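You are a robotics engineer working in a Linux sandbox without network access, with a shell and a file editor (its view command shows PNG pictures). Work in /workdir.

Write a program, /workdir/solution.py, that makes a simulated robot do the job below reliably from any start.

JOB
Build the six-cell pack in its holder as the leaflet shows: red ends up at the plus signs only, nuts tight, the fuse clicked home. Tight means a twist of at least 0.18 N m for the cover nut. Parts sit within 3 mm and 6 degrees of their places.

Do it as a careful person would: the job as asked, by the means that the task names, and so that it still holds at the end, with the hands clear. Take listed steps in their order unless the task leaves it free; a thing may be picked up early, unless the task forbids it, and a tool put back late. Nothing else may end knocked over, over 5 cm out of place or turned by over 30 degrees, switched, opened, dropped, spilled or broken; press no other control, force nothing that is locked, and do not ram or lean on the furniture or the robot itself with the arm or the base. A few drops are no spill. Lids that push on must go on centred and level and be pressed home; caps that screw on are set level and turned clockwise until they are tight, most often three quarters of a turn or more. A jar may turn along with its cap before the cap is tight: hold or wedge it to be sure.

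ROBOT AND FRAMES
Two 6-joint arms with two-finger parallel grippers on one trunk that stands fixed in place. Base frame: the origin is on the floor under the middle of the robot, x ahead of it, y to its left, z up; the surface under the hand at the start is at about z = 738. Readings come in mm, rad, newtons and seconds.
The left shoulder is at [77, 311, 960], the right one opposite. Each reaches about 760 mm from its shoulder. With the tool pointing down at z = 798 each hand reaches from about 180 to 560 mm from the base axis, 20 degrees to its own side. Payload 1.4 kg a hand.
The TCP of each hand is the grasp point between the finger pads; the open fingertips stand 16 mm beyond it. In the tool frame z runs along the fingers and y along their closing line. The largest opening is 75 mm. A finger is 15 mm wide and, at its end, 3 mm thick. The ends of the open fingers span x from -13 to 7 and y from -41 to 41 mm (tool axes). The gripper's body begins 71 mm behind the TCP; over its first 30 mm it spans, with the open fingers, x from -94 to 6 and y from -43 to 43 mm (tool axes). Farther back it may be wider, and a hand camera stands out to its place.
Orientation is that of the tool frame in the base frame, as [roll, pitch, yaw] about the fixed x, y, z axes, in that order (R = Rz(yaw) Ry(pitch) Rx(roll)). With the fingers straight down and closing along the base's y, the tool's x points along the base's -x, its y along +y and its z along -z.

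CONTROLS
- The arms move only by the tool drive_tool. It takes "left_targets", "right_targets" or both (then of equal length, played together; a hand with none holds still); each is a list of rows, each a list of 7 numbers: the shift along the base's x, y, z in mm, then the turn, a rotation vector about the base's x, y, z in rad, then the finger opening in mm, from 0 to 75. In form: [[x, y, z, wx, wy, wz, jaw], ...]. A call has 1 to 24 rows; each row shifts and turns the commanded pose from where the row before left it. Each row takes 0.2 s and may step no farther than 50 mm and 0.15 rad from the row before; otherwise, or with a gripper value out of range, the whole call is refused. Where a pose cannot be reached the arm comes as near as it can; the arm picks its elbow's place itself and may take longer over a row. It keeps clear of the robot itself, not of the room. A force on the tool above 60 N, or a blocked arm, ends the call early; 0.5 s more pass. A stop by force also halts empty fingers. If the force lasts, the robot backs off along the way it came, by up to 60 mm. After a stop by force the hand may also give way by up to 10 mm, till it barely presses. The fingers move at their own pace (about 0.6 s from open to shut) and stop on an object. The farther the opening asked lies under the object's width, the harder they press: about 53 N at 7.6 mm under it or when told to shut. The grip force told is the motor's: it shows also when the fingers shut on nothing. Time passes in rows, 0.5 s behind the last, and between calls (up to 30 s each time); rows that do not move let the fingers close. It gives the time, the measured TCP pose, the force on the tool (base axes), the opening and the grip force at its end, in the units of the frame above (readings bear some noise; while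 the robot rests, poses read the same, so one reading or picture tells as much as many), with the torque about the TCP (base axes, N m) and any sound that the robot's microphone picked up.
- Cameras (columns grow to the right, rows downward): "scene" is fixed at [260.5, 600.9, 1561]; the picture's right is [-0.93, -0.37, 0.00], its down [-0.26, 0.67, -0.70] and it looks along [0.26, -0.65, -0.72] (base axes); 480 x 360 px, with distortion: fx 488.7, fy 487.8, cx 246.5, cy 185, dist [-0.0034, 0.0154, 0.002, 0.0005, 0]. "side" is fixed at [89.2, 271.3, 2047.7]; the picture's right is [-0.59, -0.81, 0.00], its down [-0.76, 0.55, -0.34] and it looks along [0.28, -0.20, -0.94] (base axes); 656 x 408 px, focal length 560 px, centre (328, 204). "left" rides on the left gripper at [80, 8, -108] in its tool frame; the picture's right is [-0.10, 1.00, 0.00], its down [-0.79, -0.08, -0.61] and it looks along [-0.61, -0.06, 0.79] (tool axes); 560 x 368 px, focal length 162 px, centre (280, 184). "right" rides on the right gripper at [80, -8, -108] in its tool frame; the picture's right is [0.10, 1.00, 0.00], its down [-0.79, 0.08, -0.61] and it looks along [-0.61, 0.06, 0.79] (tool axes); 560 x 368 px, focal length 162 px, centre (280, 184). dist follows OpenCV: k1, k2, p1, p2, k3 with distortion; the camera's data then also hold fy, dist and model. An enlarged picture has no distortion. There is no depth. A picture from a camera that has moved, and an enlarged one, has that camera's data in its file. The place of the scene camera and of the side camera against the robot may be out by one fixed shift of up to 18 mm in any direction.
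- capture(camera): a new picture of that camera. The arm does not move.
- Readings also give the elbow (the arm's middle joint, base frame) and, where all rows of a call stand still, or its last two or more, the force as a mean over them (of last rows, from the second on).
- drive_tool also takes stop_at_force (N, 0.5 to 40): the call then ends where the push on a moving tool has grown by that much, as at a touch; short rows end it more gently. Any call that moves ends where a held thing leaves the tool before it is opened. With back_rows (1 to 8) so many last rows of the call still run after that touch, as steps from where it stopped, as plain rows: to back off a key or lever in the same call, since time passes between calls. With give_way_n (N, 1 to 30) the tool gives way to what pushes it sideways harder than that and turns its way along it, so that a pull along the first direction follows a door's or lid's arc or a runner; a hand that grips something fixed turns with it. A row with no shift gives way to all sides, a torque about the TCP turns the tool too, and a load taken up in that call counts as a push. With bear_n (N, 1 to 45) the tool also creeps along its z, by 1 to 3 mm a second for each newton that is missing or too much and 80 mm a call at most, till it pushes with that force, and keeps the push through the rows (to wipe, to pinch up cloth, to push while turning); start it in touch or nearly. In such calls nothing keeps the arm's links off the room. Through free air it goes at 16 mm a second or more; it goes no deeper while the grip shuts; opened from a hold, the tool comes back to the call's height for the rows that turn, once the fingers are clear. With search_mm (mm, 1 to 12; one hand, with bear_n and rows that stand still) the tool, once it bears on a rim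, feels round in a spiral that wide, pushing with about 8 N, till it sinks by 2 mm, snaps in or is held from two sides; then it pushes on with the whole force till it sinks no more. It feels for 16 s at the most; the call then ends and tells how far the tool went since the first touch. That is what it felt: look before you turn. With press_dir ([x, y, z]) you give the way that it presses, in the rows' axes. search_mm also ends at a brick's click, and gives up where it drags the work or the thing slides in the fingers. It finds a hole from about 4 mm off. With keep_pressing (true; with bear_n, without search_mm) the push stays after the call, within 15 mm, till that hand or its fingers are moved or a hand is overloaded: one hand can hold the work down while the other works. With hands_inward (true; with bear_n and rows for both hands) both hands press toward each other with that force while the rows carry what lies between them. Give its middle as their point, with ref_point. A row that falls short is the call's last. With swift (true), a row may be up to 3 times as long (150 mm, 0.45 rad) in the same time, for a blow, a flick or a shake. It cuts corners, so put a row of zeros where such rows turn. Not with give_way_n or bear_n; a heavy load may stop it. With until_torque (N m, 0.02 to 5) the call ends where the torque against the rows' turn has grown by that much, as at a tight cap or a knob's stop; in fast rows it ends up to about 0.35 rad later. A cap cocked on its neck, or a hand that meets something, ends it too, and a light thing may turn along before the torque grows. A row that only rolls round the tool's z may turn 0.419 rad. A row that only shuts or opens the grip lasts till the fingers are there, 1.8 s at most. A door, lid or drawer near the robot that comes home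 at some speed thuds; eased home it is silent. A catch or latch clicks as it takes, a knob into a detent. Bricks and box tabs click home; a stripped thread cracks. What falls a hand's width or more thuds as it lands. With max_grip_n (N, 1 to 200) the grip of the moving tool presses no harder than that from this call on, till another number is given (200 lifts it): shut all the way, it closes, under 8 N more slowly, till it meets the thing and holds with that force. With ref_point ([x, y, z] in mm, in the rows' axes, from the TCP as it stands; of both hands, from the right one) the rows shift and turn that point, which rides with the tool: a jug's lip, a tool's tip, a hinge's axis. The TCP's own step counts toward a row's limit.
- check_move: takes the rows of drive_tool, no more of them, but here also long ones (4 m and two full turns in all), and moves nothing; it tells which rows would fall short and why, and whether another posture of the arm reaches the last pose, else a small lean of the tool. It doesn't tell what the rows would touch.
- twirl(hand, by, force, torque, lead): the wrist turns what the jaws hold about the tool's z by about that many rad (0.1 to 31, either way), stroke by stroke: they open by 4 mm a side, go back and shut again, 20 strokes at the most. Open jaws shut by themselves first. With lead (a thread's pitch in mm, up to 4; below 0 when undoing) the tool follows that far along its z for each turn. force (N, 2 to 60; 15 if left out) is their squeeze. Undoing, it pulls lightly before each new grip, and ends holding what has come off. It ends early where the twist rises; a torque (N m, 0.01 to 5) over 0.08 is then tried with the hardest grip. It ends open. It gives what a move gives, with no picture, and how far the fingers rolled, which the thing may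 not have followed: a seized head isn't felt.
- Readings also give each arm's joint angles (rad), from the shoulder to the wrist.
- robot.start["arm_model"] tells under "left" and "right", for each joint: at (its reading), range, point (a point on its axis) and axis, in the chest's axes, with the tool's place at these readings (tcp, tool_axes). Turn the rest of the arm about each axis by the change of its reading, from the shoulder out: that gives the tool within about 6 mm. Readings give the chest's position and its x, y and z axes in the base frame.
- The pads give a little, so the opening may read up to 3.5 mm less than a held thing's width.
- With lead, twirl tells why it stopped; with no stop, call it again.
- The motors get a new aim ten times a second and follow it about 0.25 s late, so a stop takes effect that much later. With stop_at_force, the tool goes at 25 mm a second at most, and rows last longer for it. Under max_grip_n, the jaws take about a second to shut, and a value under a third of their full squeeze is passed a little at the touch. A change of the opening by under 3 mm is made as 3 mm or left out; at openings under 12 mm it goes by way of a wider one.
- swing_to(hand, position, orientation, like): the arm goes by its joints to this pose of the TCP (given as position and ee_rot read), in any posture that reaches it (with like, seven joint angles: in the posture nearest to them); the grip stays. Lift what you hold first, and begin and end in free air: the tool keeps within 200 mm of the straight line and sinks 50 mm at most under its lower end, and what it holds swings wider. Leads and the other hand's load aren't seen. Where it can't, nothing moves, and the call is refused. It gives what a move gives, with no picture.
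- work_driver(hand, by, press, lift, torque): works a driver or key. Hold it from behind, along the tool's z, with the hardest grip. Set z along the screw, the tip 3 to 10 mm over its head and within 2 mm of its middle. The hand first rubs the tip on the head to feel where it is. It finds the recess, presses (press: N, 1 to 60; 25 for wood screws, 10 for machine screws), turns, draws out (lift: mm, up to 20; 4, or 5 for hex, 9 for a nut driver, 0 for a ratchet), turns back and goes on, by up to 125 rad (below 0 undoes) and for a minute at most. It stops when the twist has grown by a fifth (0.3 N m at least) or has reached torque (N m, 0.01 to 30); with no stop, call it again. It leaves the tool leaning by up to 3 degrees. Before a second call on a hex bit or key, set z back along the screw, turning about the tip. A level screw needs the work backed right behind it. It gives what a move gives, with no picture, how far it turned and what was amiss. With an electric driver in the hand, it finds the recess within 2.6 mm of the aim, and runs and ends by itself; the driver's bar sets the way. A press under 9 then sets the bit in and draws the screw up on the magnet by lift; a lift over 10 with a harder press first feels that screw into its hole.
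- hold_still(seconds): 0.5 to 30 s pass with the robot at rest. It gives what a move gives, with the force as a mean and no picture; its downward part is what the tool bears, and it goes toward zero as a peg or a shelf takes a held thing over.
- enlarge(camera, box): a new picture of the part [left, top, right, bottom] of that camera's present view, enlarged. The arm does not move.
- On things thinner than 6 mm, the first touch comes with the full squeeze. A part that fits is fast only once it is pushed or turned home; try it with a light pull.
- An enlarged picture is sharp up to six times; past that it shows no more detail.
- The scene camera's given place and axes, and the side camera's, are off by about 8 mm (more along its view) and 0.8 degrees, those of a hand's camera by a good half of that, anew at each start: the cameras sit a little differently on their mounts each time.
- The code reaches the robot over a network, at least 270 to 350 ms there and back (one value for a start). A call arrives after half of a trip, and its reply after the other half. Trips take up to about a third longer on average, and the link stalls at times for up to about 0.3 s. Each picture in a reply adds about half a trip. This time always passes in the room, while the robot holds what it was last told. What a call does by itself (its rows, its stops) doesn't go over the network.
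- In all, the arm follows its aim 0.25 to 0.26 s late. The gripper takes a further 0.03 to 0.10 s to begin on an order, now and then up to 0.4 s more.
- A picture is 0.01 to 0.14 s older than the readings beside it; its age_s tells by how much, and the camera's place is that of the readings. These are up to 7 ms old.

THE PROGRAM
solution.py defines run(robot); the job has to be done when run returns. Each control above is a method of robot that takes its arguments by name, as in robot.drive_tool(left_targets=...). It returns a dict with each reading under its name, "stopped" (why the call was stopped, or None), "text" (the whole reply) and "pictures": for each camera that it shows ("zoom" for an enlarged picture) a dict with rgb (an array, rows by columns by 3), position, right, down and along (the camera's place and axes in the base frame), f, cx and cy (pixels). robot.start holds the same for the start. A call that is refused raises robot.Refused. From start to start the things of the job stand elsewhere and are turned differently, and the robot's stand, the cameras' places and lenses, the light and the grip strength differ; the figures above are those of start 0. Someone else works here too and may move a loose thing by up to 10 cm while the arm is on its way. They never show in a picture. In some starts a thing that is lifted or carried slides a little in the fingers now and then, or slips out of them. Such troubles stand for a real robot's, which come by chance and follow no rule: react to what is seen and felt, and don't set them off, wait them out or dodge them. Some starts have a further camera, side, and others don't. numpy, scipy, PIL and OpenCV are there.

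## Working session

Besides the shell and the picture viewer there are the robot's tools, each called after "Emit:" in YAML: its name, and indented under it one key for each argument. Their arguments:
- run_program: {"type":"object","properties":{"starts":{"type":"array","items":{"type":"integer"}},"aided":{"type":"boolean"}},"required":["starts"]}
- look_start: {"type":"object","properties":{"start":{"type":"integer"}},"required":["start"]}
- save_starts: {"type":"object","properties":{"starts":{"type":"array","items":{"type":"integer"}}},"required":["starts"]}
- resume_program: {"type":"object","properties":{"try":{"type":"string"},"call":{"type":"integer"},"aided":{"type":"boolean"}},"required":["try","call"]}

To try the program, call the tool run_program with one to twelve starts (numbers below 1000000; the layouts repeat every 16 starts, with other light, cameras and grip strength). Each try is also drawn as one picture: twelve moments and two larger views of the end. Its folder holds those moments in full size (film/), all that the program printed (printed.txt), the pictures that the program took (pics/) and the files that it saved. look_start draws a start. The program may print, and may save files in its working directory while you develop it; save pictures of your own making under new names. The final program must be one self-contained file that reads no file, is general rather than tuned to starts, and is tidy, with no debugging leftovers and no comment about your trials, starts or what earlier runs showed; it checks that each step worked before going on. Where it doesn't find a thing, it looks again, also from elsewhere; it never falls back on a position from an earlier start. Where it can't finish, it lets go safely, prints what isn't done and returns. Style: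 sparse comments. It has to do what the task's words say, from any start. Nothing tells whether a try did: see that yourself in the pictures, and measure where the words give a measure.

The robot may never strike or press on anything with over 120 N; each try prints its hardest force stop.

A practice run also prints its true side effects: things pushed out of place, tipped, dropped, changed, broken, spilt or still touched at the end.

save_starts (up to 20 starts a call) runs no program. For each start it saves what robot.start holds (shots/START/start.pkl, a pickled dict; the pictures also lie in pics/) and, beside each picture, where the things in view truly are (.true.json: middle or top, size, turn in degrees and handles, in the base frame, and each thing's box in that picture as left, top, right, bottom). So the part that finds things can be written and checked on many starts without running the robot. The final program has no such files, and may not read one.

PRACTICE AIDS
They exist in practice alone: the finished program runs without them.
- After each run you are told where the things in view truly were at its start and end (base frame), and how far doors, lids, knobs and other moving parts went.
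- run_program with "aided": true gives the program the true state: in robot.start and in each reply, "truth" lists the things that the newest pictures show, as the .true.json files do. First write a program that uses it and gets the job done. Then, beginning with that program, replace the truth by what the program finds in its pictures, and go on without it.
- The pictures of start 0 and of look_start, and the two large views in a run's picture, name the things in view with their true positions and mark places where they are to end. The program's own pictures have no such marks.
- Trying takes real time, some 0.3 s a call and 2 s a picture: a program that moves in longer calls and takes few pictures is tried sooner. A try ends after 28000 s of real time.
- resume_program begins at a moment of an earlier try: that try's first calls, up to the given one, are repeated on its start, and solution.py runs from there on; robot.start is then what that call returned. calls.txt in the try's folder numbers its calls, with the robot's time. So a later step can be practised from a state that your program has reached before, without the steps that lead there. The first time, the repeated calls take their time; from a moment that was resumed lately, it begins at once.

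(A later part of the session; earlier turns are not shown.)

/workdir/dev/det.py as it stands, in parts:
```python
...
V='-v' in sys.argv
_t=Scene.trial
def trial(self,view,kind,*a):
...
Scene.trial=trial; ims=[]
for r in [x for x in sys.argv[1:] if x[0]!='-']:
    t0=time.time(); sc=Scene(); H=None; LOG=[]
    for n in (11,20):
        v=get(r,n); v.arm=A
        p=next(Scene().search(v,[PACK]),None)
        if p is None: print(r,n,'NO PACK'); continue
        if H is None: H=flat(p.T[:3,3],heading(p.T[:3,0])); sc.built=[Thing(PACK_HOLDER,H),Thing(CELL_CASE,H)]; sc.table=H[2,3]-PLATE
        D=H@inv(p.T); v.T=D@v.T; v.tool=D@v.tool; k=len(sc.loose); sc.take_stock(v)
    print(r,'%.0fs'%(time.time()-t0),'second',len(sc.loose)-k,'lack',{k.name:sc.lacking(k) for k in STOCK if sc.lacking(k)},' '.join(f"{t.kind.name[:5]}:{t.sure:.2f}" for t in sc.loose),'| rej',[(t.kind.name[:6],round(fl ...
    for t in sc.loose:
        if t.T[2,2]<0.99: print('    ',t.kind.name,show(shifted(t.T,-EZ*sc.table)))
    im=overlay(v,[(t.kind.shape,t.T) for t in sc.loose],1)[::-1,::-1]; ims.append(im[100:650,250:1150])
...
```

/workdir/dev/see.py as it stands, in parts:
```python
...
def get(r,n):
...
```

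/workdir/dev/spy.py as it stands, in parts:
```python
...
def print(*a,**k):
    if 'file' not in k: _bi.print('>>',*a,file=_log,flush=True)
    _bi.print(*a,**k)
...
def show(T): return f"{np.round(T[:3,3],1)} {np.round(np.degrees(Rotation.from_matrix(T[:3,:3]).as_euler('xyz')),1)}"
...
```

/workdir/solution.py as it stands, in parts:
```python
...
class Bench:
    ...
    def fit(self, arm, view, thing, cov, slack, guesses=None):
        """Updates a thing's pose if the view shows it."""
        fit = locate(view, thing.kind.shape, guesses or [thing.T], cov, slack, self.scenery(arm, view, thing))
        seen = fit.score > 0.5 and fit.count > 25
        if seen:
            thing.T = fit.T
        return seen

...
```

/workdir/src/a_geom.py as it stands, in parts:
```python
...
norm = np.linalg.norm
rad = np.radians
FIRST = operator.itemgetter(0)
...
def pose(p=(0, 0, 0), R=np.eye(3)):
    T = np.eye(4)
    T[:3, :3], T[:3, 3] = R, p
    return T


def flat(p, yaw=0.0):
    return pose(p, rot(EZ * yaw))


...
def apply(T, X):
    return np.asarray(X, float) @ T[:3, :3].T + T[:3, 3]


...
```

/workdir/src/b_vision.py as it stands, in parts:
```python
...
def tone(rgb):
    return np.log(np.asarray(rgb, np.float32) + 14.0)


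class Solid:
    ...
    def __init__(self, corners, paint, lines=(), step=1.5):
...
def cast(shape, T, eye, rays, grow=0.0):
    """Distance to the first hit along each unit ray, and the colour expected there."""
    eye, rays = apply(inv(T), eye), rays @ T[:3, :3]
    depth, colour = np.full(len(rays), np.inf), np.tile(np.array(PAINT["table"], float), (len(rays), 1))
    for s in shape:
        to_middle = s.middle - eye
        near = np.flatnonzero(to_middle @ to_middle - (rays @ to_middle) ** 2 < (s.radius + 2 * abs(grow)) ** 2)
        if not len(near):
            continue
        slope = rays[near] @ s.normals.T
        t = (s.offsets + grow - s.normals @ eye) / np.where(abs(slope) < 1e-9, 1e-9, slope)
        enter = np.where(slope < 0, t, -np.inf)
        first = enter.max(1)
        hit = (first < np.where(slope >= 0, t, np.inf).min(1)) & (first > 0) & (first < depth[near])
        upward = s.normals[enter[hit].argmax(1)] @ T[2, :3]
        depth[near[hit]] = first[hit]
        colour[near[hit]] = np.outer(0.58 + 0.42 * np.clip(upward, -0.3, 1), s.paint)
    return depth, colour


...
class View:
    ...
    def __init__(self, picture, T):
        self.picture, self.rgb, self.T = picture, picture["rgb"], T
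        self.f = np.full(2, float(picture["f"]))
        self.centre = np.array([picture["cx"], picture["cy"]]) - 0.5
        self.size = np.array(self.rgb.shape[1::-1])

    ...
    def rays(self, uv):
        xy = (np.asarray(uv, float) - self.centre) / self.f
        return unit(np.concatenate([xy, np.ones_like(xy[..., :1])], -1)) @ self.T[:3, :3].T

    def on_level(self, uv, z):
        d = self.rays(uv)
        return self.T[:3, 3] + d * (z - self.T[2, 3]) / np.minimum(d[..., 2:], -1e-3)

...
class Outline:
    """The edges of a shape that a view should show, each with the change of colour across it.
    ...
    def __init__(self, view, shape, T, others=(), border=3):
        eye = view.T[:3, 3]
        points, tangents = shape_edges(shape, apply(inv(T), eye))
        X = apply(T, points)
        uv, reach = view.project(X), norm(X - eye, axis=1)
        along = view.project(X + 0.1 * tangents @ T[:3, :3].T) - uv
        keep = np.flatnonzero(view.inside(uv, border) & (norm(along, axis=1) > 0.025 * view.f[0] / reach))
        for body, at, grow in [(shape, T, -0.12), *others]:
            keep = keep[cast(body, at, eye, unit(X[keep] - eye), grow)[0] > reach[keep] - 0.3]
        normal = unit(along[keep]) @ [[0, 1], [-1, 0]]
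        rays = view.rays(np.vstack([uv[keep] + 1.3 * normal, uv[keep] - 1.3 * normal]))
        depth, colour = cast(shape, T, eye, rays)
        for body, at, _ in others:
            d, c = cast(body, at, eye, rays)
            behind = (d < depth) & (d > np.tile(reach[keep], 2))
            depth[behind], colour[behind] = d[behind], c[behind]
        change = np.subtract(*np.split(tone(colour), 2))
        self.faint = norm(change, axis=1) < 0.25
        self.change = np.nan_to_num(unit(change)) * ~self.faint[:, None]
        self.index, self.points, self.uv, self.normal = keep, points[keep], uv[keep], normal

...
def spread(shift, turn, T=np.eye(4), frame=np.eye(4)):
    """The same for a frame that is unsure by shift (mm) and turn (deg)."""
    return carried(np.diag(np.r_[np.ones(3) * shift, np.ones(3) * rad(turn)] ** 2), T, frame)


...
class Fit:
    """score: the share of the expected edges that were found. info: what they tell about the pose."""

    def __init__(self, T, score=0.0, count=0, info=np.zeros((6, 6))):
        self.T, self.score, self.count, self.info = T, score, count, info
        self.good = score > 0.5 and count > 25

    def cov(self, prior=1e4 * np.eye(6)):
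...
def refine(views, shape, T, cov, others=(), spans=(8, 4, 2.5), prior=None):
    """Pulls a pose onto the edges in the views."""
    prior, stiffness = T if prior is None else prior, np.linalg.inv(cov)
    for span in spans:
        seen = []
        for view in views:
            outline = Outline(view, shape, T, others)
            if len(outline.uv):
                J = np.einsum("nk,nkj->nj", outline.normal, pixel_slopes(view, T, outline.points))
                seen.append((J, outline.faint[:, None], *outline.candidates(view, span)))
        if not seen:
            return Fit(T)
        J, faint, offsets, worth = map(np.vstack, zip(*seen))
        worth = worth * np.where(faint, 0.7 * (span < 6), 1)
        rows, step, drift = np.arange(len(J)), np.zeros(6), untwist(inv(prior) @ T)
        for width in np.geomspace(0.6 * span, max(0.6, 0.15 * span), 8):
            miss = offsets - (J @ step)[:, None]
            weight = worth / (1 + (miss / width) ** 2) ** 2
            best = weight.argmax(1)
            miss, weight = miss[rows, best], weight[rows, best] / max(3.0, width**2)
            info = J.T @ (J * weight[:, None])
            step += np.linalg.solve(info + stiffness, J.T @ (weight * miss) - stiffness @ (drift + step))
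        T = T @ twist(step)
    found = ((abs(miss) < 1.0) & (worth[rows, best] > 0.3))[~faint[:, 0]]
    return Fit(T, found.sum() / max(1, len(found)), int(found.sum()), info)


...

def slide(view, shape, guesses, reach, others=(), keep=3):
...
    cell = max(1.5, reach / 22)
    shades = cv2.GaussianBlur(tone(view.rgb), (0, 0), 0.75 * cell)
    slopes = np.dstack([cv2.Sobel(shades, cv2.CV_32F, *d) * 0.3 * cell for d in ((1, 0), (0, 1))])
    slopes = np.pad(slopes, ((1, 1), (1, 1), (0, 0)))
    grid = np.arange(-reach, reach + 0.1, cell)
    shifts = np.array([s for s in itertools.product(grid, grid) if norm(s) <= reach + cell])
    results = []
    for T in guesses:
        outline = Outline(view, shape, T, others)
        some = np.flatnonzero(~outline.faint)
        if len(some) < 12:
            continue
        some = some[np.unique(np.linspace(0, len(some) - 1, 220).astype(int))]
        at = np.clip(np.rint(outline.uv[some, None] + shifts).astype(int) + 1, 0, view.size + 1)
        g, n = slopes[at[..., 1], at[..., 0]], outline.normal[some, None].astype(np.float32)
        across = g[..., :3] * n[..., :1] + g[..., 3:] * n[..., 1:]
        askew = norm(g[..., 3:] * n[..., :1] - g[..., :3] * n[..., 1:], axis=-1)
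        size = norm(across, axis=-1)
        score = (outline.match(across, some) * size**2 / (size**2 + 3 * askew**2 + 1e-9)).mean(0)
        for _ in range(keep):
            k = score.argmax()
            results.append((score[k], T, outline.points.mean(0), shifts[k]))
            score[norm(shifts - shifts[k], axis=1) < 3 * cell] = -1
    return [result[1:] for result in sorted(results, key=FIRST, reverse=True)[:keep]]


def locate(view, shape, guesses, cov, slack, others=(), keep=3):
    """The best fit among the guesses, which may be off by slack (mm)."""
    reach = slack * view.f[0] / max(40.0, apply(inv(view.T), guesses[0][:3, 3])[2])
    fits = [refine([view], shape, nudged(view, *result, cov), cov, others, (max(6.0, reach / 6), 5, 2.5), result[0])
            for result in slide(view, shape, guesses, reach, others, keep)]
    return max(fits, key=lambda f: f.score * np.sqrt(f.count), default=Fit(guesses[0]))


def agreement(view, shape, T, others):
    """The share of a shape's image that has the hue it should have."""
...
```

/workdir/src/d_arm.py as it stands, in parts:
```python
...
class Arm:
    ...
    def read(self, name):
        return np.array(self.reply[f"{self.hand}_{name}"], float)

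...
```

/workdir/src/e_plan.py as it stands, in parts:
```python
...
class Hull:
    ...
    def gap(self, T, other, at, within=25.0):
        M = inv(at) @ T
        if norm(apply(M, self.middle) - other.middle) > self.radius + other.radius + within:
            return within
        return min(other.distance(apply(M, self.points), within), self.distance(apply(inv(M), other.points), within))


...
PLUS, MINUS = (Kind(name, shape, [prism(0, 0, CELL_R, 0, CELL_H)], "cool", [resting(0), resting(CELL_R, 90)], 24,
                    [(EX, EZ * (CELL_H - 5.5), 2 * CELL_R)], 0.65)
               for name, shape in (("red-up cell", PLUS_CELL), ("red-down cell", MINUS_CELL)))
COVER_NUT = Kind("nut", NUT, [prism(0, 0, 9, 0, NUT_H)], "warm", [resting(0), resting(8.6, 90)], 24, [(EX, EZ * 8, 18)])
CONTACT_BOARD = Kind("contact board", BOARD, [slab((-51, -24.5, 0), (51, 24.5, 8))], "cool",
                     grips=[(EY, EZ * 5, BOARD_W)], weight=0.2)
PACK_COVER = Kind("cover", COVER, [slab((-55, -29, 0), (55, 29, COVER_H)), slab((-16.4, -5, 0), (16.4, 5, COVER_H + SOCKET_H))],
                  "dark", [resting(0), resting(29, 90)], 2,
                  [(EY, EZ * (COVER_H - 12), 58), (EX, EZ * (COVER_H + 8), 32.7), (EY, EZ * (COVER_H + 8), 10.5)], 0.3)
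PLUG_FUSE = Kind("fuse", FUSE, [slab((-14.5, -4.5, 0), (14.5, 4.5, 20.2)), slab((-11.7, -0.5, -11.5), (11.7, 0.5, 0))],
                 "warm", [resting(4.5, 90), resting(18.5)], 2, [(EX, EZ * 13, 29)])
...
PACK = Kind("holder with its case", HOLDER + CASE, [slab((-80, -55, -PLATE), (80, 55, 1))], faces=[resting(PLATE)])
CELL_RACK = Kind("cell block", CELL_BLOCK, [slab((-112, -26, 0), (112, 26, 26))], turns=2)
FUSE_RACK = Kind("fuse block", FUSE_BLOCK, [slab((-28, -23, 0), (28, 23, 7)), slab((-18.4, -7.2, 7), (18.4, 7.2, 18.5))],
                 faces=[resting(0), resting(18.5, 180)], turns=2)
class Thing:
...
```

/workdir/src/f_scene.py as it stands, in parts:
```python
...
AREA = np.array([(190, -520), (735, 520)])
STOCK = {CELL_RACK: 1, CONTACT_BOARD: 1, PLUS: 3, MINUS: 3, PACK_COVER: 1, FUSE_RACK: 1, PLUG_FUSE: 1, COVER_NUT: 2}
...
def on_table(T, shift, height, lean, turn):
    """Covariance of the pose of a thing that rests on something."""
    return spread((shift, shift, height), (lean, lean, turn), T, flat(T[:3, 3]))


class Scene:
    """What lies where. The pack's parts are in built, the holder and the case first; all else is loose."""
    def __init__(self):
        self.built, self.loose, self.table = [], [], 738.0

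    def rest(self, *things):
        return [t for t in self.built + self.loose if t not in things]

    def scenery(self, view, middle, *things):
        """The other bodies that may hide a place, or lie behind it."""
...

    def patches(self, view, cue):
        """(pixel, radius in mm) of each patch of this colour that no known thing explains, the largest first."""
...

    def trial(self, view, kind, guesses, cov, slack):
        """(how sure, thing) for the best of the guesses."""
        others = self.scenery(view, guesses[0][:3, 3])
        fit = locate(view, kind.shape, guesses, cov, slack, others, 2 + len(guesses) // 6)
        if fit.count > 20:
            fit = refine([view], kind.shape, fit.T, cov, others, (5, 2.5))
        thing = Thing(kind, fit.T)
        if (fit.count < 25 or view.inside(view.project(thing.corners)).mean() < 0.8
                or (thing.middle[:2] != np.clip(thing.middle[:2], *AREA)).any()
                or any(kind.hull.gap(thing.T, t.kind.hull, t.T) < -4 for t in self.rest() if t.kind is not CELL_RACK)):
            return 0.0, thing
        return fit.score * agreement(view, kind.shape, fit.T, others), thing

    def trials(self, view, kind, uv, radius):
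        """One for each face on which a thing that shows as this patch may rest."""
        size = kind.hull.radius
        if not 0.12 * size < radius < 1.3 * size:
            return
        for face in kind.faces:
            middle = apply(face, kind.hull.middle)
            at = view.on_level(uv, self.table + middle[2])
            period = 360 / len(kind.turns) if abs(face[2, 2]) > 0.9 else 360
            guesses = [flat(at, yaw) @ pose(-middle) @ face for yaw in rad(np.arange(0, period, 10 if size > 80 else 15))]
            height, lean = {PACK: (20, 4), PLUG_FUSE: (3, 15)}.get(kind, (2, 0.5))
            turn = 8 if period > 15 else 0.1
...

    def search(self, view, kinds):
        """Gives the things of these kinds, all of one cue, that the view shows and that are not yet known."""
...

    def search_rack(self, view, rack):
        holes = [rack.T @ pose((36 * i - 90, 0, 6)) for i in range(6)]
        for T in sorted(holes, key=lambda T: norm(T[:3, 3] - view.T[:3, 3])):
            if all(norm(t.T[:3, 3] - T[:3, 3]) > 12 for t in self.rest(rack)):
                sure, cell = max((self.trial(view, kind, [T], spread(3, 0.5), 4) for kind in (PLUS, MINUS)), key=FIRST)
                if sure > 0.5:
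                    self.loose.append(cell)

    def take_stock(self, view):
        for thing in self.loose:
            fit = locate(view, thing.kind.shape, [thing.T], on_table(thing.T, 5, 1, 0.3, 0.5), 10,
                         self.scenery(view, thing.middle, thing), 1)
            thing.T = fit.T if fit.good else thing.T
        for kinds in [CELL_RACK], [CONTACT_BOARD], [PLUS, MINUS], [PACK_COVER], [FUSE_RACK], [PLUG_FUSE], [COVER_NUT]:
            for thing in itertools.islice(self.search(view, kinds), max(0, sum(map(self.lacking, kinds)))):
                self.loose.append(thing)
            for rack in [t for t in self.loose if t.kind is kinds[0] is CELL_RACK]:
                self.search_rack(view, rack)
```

```bash
cd /workdir/dev; python -m cProfile -s cumtime det.py 026.{2,4} 2>&1 | grep -E 'b_vision|f_scene|e_plan|a_geom|cv2|built-in|method|026' | head -32 | cut -c1-150
```

```text
026.2 45s second 5 lack {} conta:0.63 red-u:0.71 red-u:0.66 cover:0.94 fuse :0.77 fuse:0.88 nut:0.54 nut:0.85 cell :0.82 red-d:0.75 red-d:0.75 red-d:0
026.4 44s second 4 lack {} conta:0.58 red-u:0.69 red-u:0.58 red-u:0.67 cover:0.74 fuse :0.94 fuse:0.91 nut:0.54 nut:0.56 cell :0.74 red-d:0.64 red-d:0
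    519/1    0.006    0.000   90.186   90.186 {built-in method builtins.exec}
22345/2439    0.012    0.000   87.487    0.036 {built-in method builtins.max}
      112    0.006    0.000   87.408    0.780 f_scene.py:42(trial)
      129    0.158    0.001   87.126    0.675 b_vision.py:301(locate)
       45    0.001    0.000   85.375    1.897 f_scene.py:69(search)
      161    0.001    0.000   85.029    0.528 f_scene.py:75(<genexpr>)
      174    0.008    0.000   85.028    0.489 f_scene.py:55(trials)
      129   31.373    0.243   76.054    0.590 b_vision.py:273(slide)
        4    0.001    0.000   64.309   16.077 f_scene.py:91(take_stock)
1120/1056    0.000    0.000   24.797    0.023 {built-in method builtins.next}
   201830   22.390    0.000   22.390    0.000 {method 'reduce' of 'numpy.ufunc' objects}
     3070    0.758    0.000   13.755    0.004 b_vision.py:152(__init__)
     3070    1.572    0.001   12.334    0.004 b_vision.py:173(match)
      569    0.840    0.001   11.850    0.021 b_vision.py:237(refine)
    22787    5.321    0.000   10.080    0.000 b_vision.py:78(cast)
    67490    0.051    0.000    3.039    0.000 {method 'clip' of 'numpy.ndarray' objects}
    67490    2.956    0.000    2.989    0.000 _methods.py:98(_clip)
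     1633    0.611    0.000    2.737    0.002 b_vision.py:180(candidates)
     4677    2.540    0.001    2.540    0.001 {built-in method numpy._core._multiarray_umath.c_einsum}
        2    0.000    0.000    2.456    1.228 f_scene.py:83(search_rack)
       36    0.000    0.000    2.454    0.068 f_scene.py:87(<genexpr>)
1709/1677    0.060    0.000    1.169    0.001 {built-in method builtins.sum}
     6532    0.407    0.000    1.109    0.000 b_vision.py:185(<genexpr>)
    61525    0.037    0.000    1.070    0.000 {method 'max' of 'numpy.ndarray' objects}
    61544    0.036    0.000    1.056    0.000 {method 'min' of 'numpy.ndarray' objects}
    61623    0.025    0.000    1.033    0.000 _methods.py:41(_amax)
    61642    0.020    0.000    1.021    0.000 _methods.py:45(_amin)
     4930    0.623    0.000    0.845    0.000 b_vision.py:13(tone)
     3070    0.034    0.000    0.767    0.000 b_vision.py:142(shape_edges)
    29108    0.022    0.000    0.733    0.000 b_vision.py:143(<genexpr>)
```

View /workdir/out/a.png

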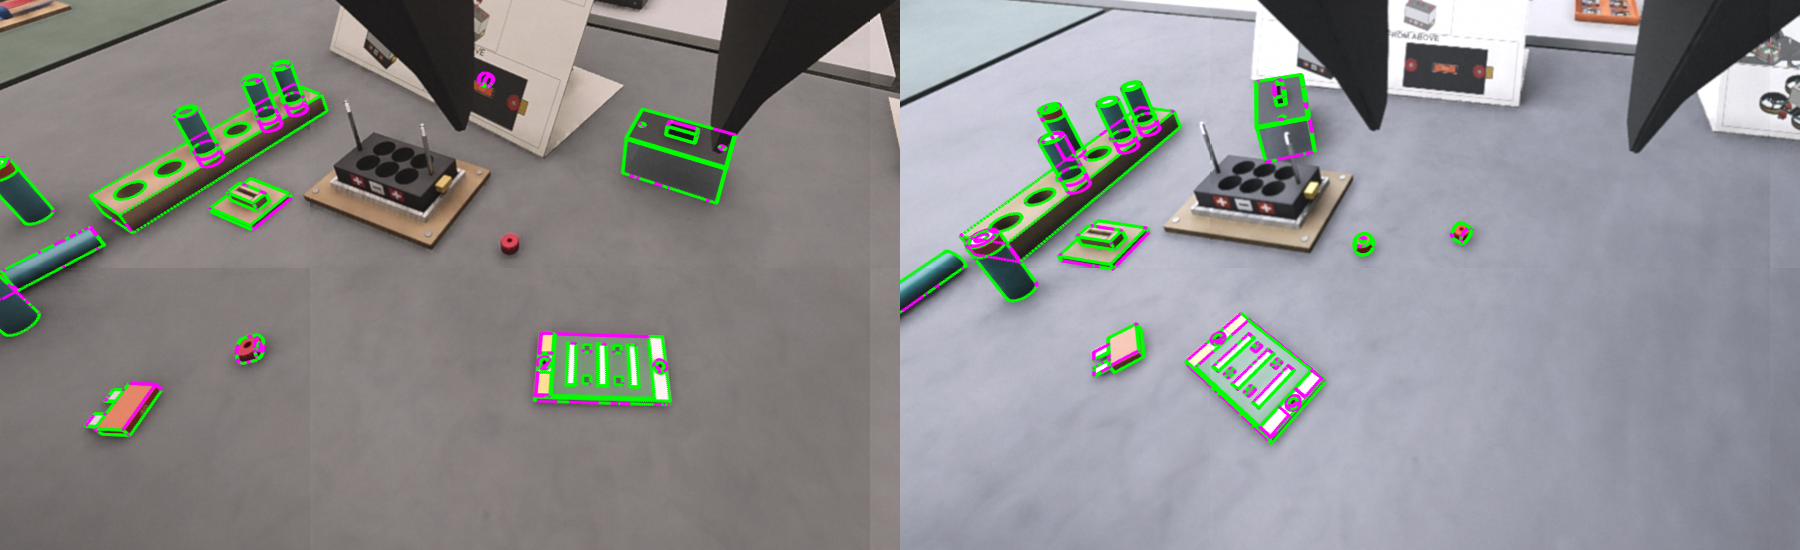

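```bash
cd /workdir && python - <<'E'
p='/workdir/src/b_vision.py'; s=open(p).read()
a=s.index("def slide("); b=s.index("def locate(")
s=s[:a]+'''def edge_maps(rgb, scale):
    """For each pixel: the change of colour along x and along y, and the direction of its edge (doubled)."""
    shades = cv2.GaussianBlur(tone(rgb), (0, 0), 0.75 * scale)
    gx, gy = (cv2.Sobel(shades, cv2.CV_32F, *d) * np.float32(0.3 * scale) for d in ((1, 0), (0, 1)))
    xx, xy, yy = (np.einsum("ijc,ijc->ij", a, b)[..., None] for a, b in ((gx, gx), (gx, gy), (gy, gy)))
    size = np.sqrt(xx + yy + 1e-9)
    return np.dstack([gx, gy, (xx - yy) / size, 2 * xy / size]) / (size + 0.12)


def slide(view, shape, guesses, reach, others, keep):
    """Slides each guess across the picture by up to reach (px); gives the best as (guess, point on it, shift)."""
    cell = int(reach / 16) + 1
    reach = cell * (int(reach / cell) + 1)
    outlines = [(T, o) for T in guesses if (~(o := Outline(view, shape, T, others)).faint).sum() >= 12]
    if not outlines:
        return []
    uv = np.vstack([o.uv for _, o in outlines]).round().astype(int)
    low, size = uv.min(0), np.ptp(uv, axis=0) + 2 * reach + 1
    maps = edge_maps(cv2.getRectSubPix(view.rgb, size, low - reach + (size - 1) / 2), max(1.5, cell))
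    shifts, results = np.dstack(np.meshgrid(*[np.arange(-reach, reach + 1, cell)] * 2)).reshape(-1, 2), []
    for T, outline in outlines:
        some = np.flatnonzero(~outline.faint)
        some = some[np.unique(np.linspace(0, len(some) - 1, 200).astype(int))]
        (nx, ny), change = outline.normal[some].T[..., None], outline.change[some]
        weights = np.float32(np.hstack([nx * change, ny * change, nx**2 - ny**2, 2 * nx * ny])) / len(some) ** 0.8
        score = sum(maps[y:y + 2 * reach + 1:cell, x:x + 2 * reach + 1:cell] @ w
                    for (x, y), w in zip(outline.uv[some].round().astype(int) - low, weights)).ravel()
        for _ in range(min(keep, 3)):
            k = score.argmax()
            results.append((score[k], T, outline.points.mean(0), shifts[k]))
            score[norm(shifts - shifts[k], axis=1) < 2 + 2 * cell] = -1
    return [result[1:] for result in sorted(results, key=FIRST, reverse=True)[:keep]]


'''+s[b:]
s=s.replace('''    for s in shape:
        to_middle = s.middle - eye
        near = np.flatnonzero(to_middle @ to_middle - (rays @ to_middle) ** 2 < (s.radius + 2 * abs(grow)) ** 2)
        if not len(near):
            continue
''','''    middles, radii = np.array([s.middle for s in shape]) - eye, np.array([s.radius for s in shape]) + 2 * abs(grow)
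    passing = (middles @ rays.T) ** 2 > ((middles**2).sum(1) - radii**2)[:, None]
    for i in np.flatnonzero(passing.any(1)):
        s, near = shape[i], np.flatnonzero(passing[i])
''')
s=s.replace('''        for body, at, grow in [(shape, T, -0.12), *others]:
            keep =''','''        for body, at, grow in [(shape, T, -0.12), *others]:
            keep =''')
open(p,'w').write(s)
p='/workdir/src/f_scene.py'; s=open(p).read()
a=s.index("    def take_stock(")
s=s[:a]+'''    def confirm(self, views):
        """Forgets the loose things that one of the views should show but doesn't, and those that none shows."""
        for thing in list(self.loose):
            fits = [locate(view, thing.kind.shape, [thing.T], on_table(thing.T, 6, 1.5, 0.5, 1), 12,
                           self.scenery(view, thing.middle, thing), 2) for view in views]
            best = max(fits, key=lambda fit: fit.count)
            if best.good and all(fit.score > 0.3 or fit.expected < 0.7 * best.expected for fit in fits):
                thing.T = best.T
            else:
                self.loose.remove(thing)
                self.doubted.append(thing)

    def take_stock(self, views):
        self.doubted = []
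        for _ in range(3):
            for kinds in [CELL_RACK], [CONTACT_BOARD], [PLUS, MINUS], [PACK_COVER], [FUSE_RACK], [PLUG_FUSE], [COVER_NUT]:
                for view in views:
                    for thing in itertools.islice(self.search(view, kinds), max(0, sum(map(self.lacking, kinds)))):
                        self.loose.append(thing)
                for rack in [t for t in self.loose if t.kind is kinds[0] is CELL_RACK]:
                    self.search_rack(views, rack)
            before = len(self.doubted)
            self.confirm(views)
            if len(self.doubted) == before:
                break
'''
a=s.index("    def search_rack("); b=s.index("    def confirm(")
s=s[:a]+'''    def search_rack(self, views, rack):
        for T in sorted((rack.T @ pose((36 * i - 90, 0, 6)) for i in range(6)), key=lambda T: T[0, 3]):
            if all(norm(t.T[:3, 3] - T[:3, 3]) > 15 for t in self.rest(rack)):
                sure, cell = max((self.trial(view, kind, [T], spread((5, 5, 1), 0.5), 7)
                                  for view in views for kind in (PLUS, MINUS)), key=FIRST)
                if sure > 0.5:
                    self.loose.append(cell)

'''+s[b:]
s=s.replace("self.built, self.loose, self.table = [], [], 738.0","self.built, self.loose, self.doubted, self.table = [], [], [], 738.0")
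s=s.replace('''                or any(kind.hull.gap(''','''                or any(t.kind is kind and norm(t.middle - thing.middle) < 6 for t in self.doubted)
                or any(kind.hull.gap(''')
s=s.replace('''            yield self.trial(view, kind, guesses, on_table(face, size, height, lean, turn), 3 + 0.6 * size)
''','''            sure, thing = self.trial(view, kind, guesses, on_table(face, size, height, lean, turn), 3 + 0.6 * size)
            yield sure - 0.1 * (face is not kind.faces[0]), thing
''')
open(p,'w').write(s)
p='/workdir/src/b_vision.py'; s=open(p).read()
s=s.replace('''    def __init__(self, T, score=0.0, count=0, info=np.zeros((6, 6))):
        self.T, self.score, self.count, self.info = T, score, count, info
        self.good = score > 0.5 and count > 25
''','''    def __init__(self, T, count=0, expected=0, info=np.zeros((6, 6))):
        self.T, self.count, self.expected, self.info = T, count, expected, info
        self.score = count / max(1, expected)
        self.good = self.score > 0.5 and count > 25
''').replace("Fit(T, found.sum() / max(1, len(found)), int(found.sum()), info)","Fit(T, int(found.sum()), len(found), info)")
open(p,'w').write(s)
p='/workdir/dev/det.py'; s=open(p).read()
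s=s.replace("; k=len(sc.loose); sc.take_stock(v)","; vs.append(v)\n    t1=time.time(); sc.take_stock(vs)").replace("H=None; LOG=[]","H=None; LOG=[]; vs=[]").replace("'second',len(sc.loose)-k,","'%.0f'%(t1-t0),'doubt',[(t.kind.name,t.middle) for t in sc.doubted],").replace("s>0.38 and t.kind is not PACK","s>0.4 and t.kind is not PACK and all(norm(t.middle-u.middle)>25 for u in sc.loose)").replace("if t.T[2,2]<0.99:","if abs(t.T[2,2])<0.99 and t.kind is not PLUG_FUSE:")
open(p,'w').write(s)
E
cd dev; (python det.py 026.{6,7,8,9,10,12} > /tmp/b.txt 2>&1 &  python det.py 026.{0,1,2,3,4,5} 2>&1 | tail -30; wait; cat /tmp/b.txt) ; 
```

```text
026.0 10s 4 doubt [] lack {} cell :0.68 red-u:0.74 red-d:0.70 red-d:0.76 red-d:0.77 conta:0.79 red-u:0.84 red-u:0.89 cover:0.89 fuse :0.84 fuse:0.98 nut:0.90 nut:0.87 | rej [('red-up', 0.82), ('red-do', 0.7), ('fuse', 0.61)]
026.1 10s 4 doubt [] lack {} cell :0.75 red-d:0.82 red-d:0.84 red-d:0.84 conta:0.54 red-u:0.76 red-u:0.57 red-u:0.61 cover:0.85 fuse :0.85 fuse:0.97 nut:0.53 nut:0.81 | rej [('cell b', 0.4)]
     nut [565.2 -82.5   8.3] [ 90.   -0.  -62.8]
026.2 11s 4 doubt [] lack {} cell :0.82 red-d:0.76 red-d:0.74 red-d:0.74 conta:0.64 red-u:0.70 red-u:0.64 red-u:0.76 cover:0.94 fuse :0.77 fuse:0.88 nut:0.81 nut:0.85 | rej [('nut', 0.55)]
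     red-up cell [371.3 254.2   8.8] [  90.2    0.  -112.7]
026.3 22s 4 doubt [('fuse', array([ 673.79, -252.4 ,  729.96])), ('nut', array([517.23, 189.36, 734.14])), ('fuse', array([501.48, 179.02, 747.97]))] lack {} cell :0.74 red-d:0.73 red-d:0.69 red-d:0.78 conta:0.87 red-u:0.79 red-u:0.85 red-u:0.83 cover:0.90 fuse :0.77 nut:0.84 fuse:0.95 nut:0.83 | rej [('cell b', 0.4), ('red-up', 0.69), ('cover', 0.42), ('fuse', 0.5), ('fuse', 0.47), ('fuse', 0.61)]
026.4 10s 4 doubt [] lack {} cell :0.63 red-d:0.59 red-d:0.75 red-d:0.71 conta:0.71 red-u:0.71 red-u:0.59 red-u:0.67 cover:0.74 fuse :0.94 fuse:0.92 nut:0.54 nut:0.86 | rej []
     red-up cell [374.9 290.2   8.8] [ 90.1  -0.  -88.6]
026.5 15s 3 doubt [('cover', array([605.28, -75.66, 781.15])), ('cover', array([620.81, -90.7 , 780.76]))] lack {} cell :0.68 red-d:0.71 red-d:0.82 red-d:0.75 conta:0.84 red-u:0.94 red-u:0.80 red-u:0.83 fuse :0.75 fuse:0.98 nut:0.88 nut:0.90 cover:0.86 | rej [('red-up', 0.86), ('cover', 0.72)]
026.6 10s 3 doubt [] lack {} cell :0.80 red-d:0.77 red-d:0.80 red-d:0.66 conta:0.76 red-u:0.69 red-u:0.84 red-u:0.71 cover:0.86 fuse :0.85 fuse:0.93 nut:0.74 nut:0.77 | rej [('cell b', 0.45)]
026.7 11s 4 doubt [] lack {} cell :0.72 red-d:0.78 red-d:0.68 red-d:0.81 conta:0.89 red-u:0.87 red-u:0.76 red-u:0.82 cover:0.90 fuse :0.94 fuse:0.93 nut:0.80 nut:0.82 | rej [('red-up', 0.63)]
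026.8 10s 3 doubt [] lack {} cell :0.63 red-d:0.77 red-d:0.76 red-d:0.76 conta:0.60 red-u:0.68 red-u:0.69 red-u:0.75 cover:0.94 fuse :0.86 fuse:0.91 nut:0.68 nut:0.84 | rej [('fuse', 0.51)]
     nut [ 538.5 -183.9    8. ] [ 90.    0.  156.3]
026.9 10s 4 doubt [] lack {} cell :0.51 red-u:0.78 red-d:0.72 red-d:0.68 red-d:0.78 conta:0.80 red-u:0.79 red-u:0.81 cover:0.60 fuse :0.94 fuse:0.96 nut:0.76 nut:0.76 | rej [('red-up', 0.47), ('red-up', 0.4)]
026.10 11s 3 doubt [] lack {} cell :0.78 red-d:0.77 red-d:0.81 red-d:0.75 conta:0.81 red-u:0.84 red-u:0.75 red-u:0.75 cover:0.93 fuse :0.84 fuse:0.76 nut:0.90 nut:0.81 | rej [('cell b', 0.42), ('red-up', 0.72)]
026.12 10s 3 doubt [] lack {} cell :0.64 red-d:0.65 red-d:0.66 red-d:0.76 conta:0.78 red-u:0.77 red-u:0.74 red-u:0.78 cover:0.96 fuse :0.80 fuse:0.86 nut:0.74 nut:0.71 | rej [('red-up', 0.66), ('red-up', 0.65), ('red-do', 0.6), ('cover', 0.5), ('fuse', 0.43)]
```

```bash
cd /workdir && python - <<'E'
p='/workdir/src/f_scene.py'; s=open(p).read()
a=s.index("    def trial(")
s=s[:a]+'''    def proof(self, views, thing):
        """How well the views bear a thing out, 0 to 1. Its pose is taken from the one that shows it best."""
        kind, seen = thing.kind, []
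        for view in views:
            others = self.scenery(view, thing.middle, thing)
            fit = locate(view, kind.shape, [thing.T], on_table(thing.T, 6, 3, 0.7, 1), 10, others, 2)
            seen.append((fit.count * agreement(view, kind.shape, fit.T, others), fit))
        count, best = max(seen, key=FIRST)
        thing.T = best.T
        if (count < 20 or (thing.middle[:2] != np.clip(thing.middle[:2], *AREA)).any()
                or any(kind.hull.gap(thing.T, t.kind.hull, t.T) < -8 for t in self.rest(thing)
                       if CELL_RACK not in (kind, t.kind))):
            return 0.0
        return sum(map(FIRST, seen)) / sum(fit.expected for _, fit in seen)

    def trials(self, views, view, kind, uv, radius):
        """(how sure, thing) for each face on which a thing that shows as this patch may rest."""
        size = kind.hull.radius
        for face in kind.faces if 0.12 * size < radius < 1.3 * size else ():
            middle = apply(face, kind.hull.middle)
            at = view.on_level(uv, self.table + middle[2])
            period = 360 / len(kind.turns) if abs(face[2, 2]) > 0.9 else 360
            guesses = [flat(at, yaw) @ pose(-middle) @ face for yaw in rad(np.arange(0, period, 10 if size > 50 else 15))]
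            cov = on_table(face, size, *{PACK: (20, 4), PLUG_FUSE: (4, 15)}.get(kind, (3, 0.7)), 8 if period > 15 else 0.1)
            others = self.scenery(view, at)
            fit = locate(view, kind.shape, guesses, cov, 3 + 0.6 * size, others, 2 + len(guesses) // 8)
            if fit.score > 0.35:
                thing = Thing(kind, refine([view], kind.shape, fit.T, cov, others, (5, 2.5)).T)
                yield self.proof(views, thing) - 0.05 * (face is not kind.faces[0]), thing

    def search(self, views, kinds, level):
        """Gives the things of these kinds, all of one cue, that the views show and that are not yet known."""
        for view in views:
            tried = []
            while fresh := [p for p in self.patches(view, kinds[0].cue) if all(norm(p[0] - uv) > 2 for uv in tried)]:
                for uv, radius in fresh:
                    tried.append(uv)
                    trials = [trial for kind in kinds for trial in self.trials(views, view, kind, uv, radius)]
                    sure, thing = max(trials, key=FIRST, default=(0, None))
                    if sure > level:
                        yield thing
                        break

    def lacking(self, kind):
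        return STOCK[kind] - sum(t.kind is kind for t in self.rest())

    def search_rack(self, views, rack, level):
        for T in sorted((rack.T @ pose((36 * i - 90, 0, 6)) for i in range(6)), key=lambda T: T[0, 3]):
            if all(norm(t.T[:3, 3] - T[:3, 3]) > 15 for t in self.rest(rack)):
                cells = [Thing(kind, T) for kind in (PLUS, MINUS)]
                sure, cell = max(((self.proof(views, cell), cell) for cell in cells), key=FIRST)
                if sure > level and norm(cell.T[:3, 3] - T[:3, 3]) < 12:
                    self.loose.append(cell)

    def take_stock(self, views):
        """Forgets the loose things that are no longer where they were, and finds those that are lacking."""
        self.loose = [thing for thing in self.loose if self.proof(views, thing) > 0.55]
        for level in 0.6, 0.47:
            for kinds in [CELL_RACK], [CONTACT_BOARD], [PLUS, MINUS], [PACK_COVER], [FUSE_RACK], [PLUG_FUSE], [COVER_NUT]:
                for thing in itertools.islice(self.search(views, kinds, level), max(0, sum(map(self.lacking, kinds)))):
                    self.loose.append(thing)
                for rack in [t for t in self.loose if t.kind is kinds[0] is CELL_RACK]:
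                    if self.lacking(PLUS) + self.lacking(MINUS) > 0:
                        self.search_rack(views, rack, level)
'''
s=s.replace("self.built, self.loose, self.doubted, self.table = [], [], [], 738.0","self.built, self.loose, self.table = [], [], 738.0")
open(p,'w').write(s)
p='/workdir/dev/det.py'; s=open(p).read()
a=s.index("_t=Scene.trial"); b=s.index("for r in [x")
s=s[:a]+'''_t=Scene.proof
def proof(self,views,t):
    s=_t(self,views,t); t.sure=s; LOG.append((s,t))
    if V and s>0.1: print('      ',t.kind.name,round(s,2),show(t.T))
    return s
Scene.proof=proof; ims=[]
'''+s[b:]
s=s.replace("search(v,[PACK])","search([v],[PACK],0.55)").replace('{t.kind.name[:5]}:{t.sure:.2f}','{t.kind.name[::4]}{100*t.sure:.0f}')
open(p,'w').write(s)
E
cd dev; (python det.py 026.{6,7,8,9,10,12} > /tmp/b.txt 2>&1 &  python det.py 026.{0,1,2,3,4,5} 2>&1 | tail -30; wait; cat /tmp/b.txt) ; 
```

```text
Traceback (most recent call last):
  File "/workdir/dev/det.py", line 20, in <module>
    print(r,'%.0fs'%(time.time()-t0),'%.0f'%(t1-t0),'doubt',[(t.kind.name,t.middle) for t in sc.doubted],'lack',{k.name:sc.lacking(k) for k in STOCK if sc.lacking(k)},' '.join(f"{t.kind.name[::4]}{100*t.sure:.0f}" for t in sc.loose),'| rej',[(t.kind.name[:6],round(float(s),2)) for s,t in LOG if t not in sc.loose and s>0.4 and t.kind is not PACK and all(norm(t.middle-u.middle)>25 for u in sc.loose)])
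                                                                                             ^^^^^^^^^^
AttributeError: 'Scene' object has no attribute 'doubted'
Traceback (most recent call last):
  File "/workdir/dev/det.py", line 20, in <module>
    print(r,'%.0fs'%(time.time()-t0),'%.0f'%(t1-t0),'doubt',[(t.kind.name,t.middle) for t in sc.doubted],'lack',{k.name:sc.lacking(k) for k in STOCK if sc.lacking(k)},' '.join(f"{t.kind.name[::4]}{100*t.sure:.0f}" for t in sc.loose),'| rej',[(t.kind.name[:6],round(float(s),2)) for s,t in LOG if t not in sc.loose and s>0.4 and t.kind is not PACK and all(norm(t.middle-u.middle)>25 for u in sc.loose)])
                                                                                             ^^^^^^^^^^
AttributeError: 'Scene' object has no attribute 'doubted'
```

```bash
cd /workdir/dev; sed -i "s/'doubt',\[(t.kind.name,t.middle) for t in sc.doubted\],//; s/and t.kind is not PLUG_FUSE:/and (t.kind is not PLUG_FUSE or abs(t.T[2,1])<0.99):/" det.py; (python det.py 026.{6,7,8,9,10,12} > /tmp/b.txt 2>&1 &  python det.py 026.{0,1,2,3,4,5} 2>&1 | tail -30; wait; cat /tmp/b.txt) ; 
```

```text
026.0 9s 3 lack {} c c66 rue69 rd l62 rd l66 rd l77 cabd72 rue78 rue78 cr91 f c88 f86 n87 n76 | rej [('cover', 0.49)]
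026.1 11s 3 lack {} c c72 rd l63 rd l68 rd l75 cabd70 rue85 rue68 rue70 cr79 f c87 f86 n73 n79 | rej [('cell b', 0.43), ('cover', 0.45)]
     nut [564.5 -79.8   7.9] [ 89.9  -0.  -63. ]
026.2 17s 3 lack {} c c71 cabd66 rue77 cr96 f c80 f79 n86 n87 rd l58 rd l57 rd l59 rue63 rue62 | rej [('cell b', 0.41)]
     red-up cell [372.5 254.2   4.4] [  90.3    0.  -112.9]
026.3 11s 3 lack {} c c70 rd l64 rd l67 rd l74 cabd73 rue81 rue86 rue78 cr90 f c74 f88 n81 n84 | rej [('cell b', 0.43), ('red-up', 0.59), ('cover', 0.47)]
     fuse [524.  204.8   4.3] [ 83.8  14.  -31.1]
026.4 15s 3 lack {} c c66 rd l61 rd l62 rue79 rue62 rue61 rd l65 cr83 f c85 f80 n70 n66 cabd48 | rej [('cell b', 0.41), ('red-do', 0.55)]
     red-up cell [375.3 292.    7.6] [ 90.1  -0.  -88.6]
     red-down cell [304.4 286.7  10.1] [89.9  0.  91.1]
026.5 14s 3 lack {} c c75 rd l64 rd l70 rd l70 cabd87 rue90 rue81 rue87 cr86 f c73 f97 n89 n91 | rej [('red-up', 0.47), ('cover', 0.45), ('cover', 0.6)]
026.6 11s 3 lack {} c c75 rd l61 rd l66 cabd76 rue81 rue78 rue76 rd l62 cr91 f c86 f92 n84 n83 | rej [('cell b', 0.47)]
026.7 12s 4 lack {} c c75 rd l71 rd l67 rd l79 cabd84 rue91 rue85 rue86 cr95 f c96 f95 n85 n87 | rej [('red-up', 0.48)]
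026.8 12s 3 lack {} c c71 rd l66 rd l68 rd l74 cabd69 rue78 rue71 rue82 cr96 f c87 f89 n69 n82 | rej []
026.9 18s 4 lack {} c c60 rue73 rd l65 rd l68 rd l79 cabd75 rue84 rue86 cr82 f c96 f94 n81 n79 | rej []
026.10 10s 3 lack {} c c74 rd l69 rd l75 rd l77 cabd75 rue85 rue78 rue79 cr89 f c85 f77 n90 n85 | rej [('cell b', 0.45)]
     fuse [435.9  74.8   5.5] [ 78.7  15.3 142.2]
026.12 9s 3 lack {} c c65 rd l62 rd l64 rd l74 cabd76 rue80 rue67 rue78 cr97 f c73 f88 n79 n77 | rej []
```

```bash
cd /workdir/dev; python det.py 026.4 -v | cut -c1-100 | head -48; python - <<'E'
import cv2,numpy as np
a=cv2.imread('/workdir/runs/026_start4/v/0011.png')[::-1,::-1][150:620,600:1400]; b=cv2.imread('/workdir/runs/026_start1/v/0011.png')[::-1,::-1][150:620,600:1400]
cv2.imwrite('/workdir/out/a.png',np.hstack([a,b]))
E
```

```text
       holder with its case 0.8 [525.2  64.3 765.8] [  2.3  -2.7 -83.7]
       holder with its case 0.84 [497.1  75.9 730. ] [ -1.6  -0.9 -83.6]
       cell block 0.41 [467.7 278.1 755.1] [ 0.1 -0.3  6.2]
       cell block 0.15 [395.4 269.3 755.3] [ 0.  -0.1  6.5]
       cell block 0.66 [505.8 285.8 752.7] [ 0.5 -0.7  5.6]
       red-up cell 0.32 [488.3 284.9 758.8] [ 0.5 -0.6  5.6]
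       red-down cell 0.55 [488.2 284.7 758.7] [ 0.5 -0.6  5.6]
       red-up cell 0.38 [560.2 291.7 759. ] [ 0.4 -0.7  5.6]
       red-down cell 0.61 [560.1 291.5 759. ] [ 0.5 -0.7  5.6]
       red-up cell 0.33 [596.2 295.1 759.5] [ 0.5 -0.7  5.6]
       red-down cell 0.62 [596.1 294.8 759.5] [ 0.5 -0.7  5.6]
       contact board 0.48 [366.1 -45.5 755.6] [-0.6 -0.9 74. ]
       contact board 0.15 [427.9 255.3 758.7] [ 0.1  0.3 14.9]
       red-up cell 0.79 [375.3 292.  764.8] [ 90.1  -0.  -88.6]
       red-down cell 0.11 [342.3 279.4 759.2] [0.2 0.4 0. ]
       red-down cell 0.64 [304.6 287.1 767. ] [90.  -0.  91.3]
       red-up cell 0.62 [534.7 351.4 753.9] [ 0.3 -0.2  0. ]
       red-up cell 0.21 [506.  337.5 766.9] [ 90.1  -0.  106.6]
       red-down cell 0.37 [533.9 350.  754.2] [ 0.3 -0.2  0. ]
       red-down cell 0.24 [577.3 358.6 767.9] [ 90.2  -0.  -73.5]
       red-up cell 0.61 [371.  204.9 755.8] [ 0.4 -0.8 -0. ]
       red-down cell 0.31 [371.  208.3 755.6] [ 0.4 -0.5  0. ]
       red-down cell 0.34 [388.  261.4 767. ] [ 90.1  -0.  -17.8]
       red-up cell 0.43 [374.8 279.8 765.5] [ 90.3   0.  -92.7]
       red-down cell 0.65 [304.4 286.7 767.3] [89.9  0.  91.1]
       cover 0.83 [645.8 118.7 759.2] [ 0.4 -0.1 37.7]
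       cover 0.48 [627.9 136.3 786.8] [90.3  0.5 37.7]
       fuse block 0.85 [432.  179.9 755.8] [-0.5 -0.5 96.6]
       fuse block 0.65 [427.9 181.6 769.7] [-179.5   -0.1   96.5]
       fuse 0.8 [344.9  72.1 759.8] [86.   3.  51.3]
       fuse 0.32 [344.6  74.1 774.3] [-1.5  4.1 49.9]
       nut 0.7 [501.6 -68.5 756.2] [-0. -0.  0.]
       nut 0.6 [505.2 -69.5 764.7] [ 90.   -0.  -82.8]
       nut 0.66 [ 543.1 -158.9  756.3] [ 0. -0. -0.]
       nut 0.63 [ 538.9 -165.1  764.8] [ 90.1   0.  159.1]
       contact board 0.48 [366.1 -45.5 755.6] [-0.6 -0.9 74. ]
026.4 15s 3 lack {} c c66 rd l61 rd l62 rue79 rue62 rue61 rd l65 cr83 f c85 f80 n70 n66 cabd48 | rej
     red-up cell [375.3 292.    7.6] [ 90.1  -0.  -88.6]
     red-down cell [304.4 286.7  10.1] [89.9  0.  91.1]
```

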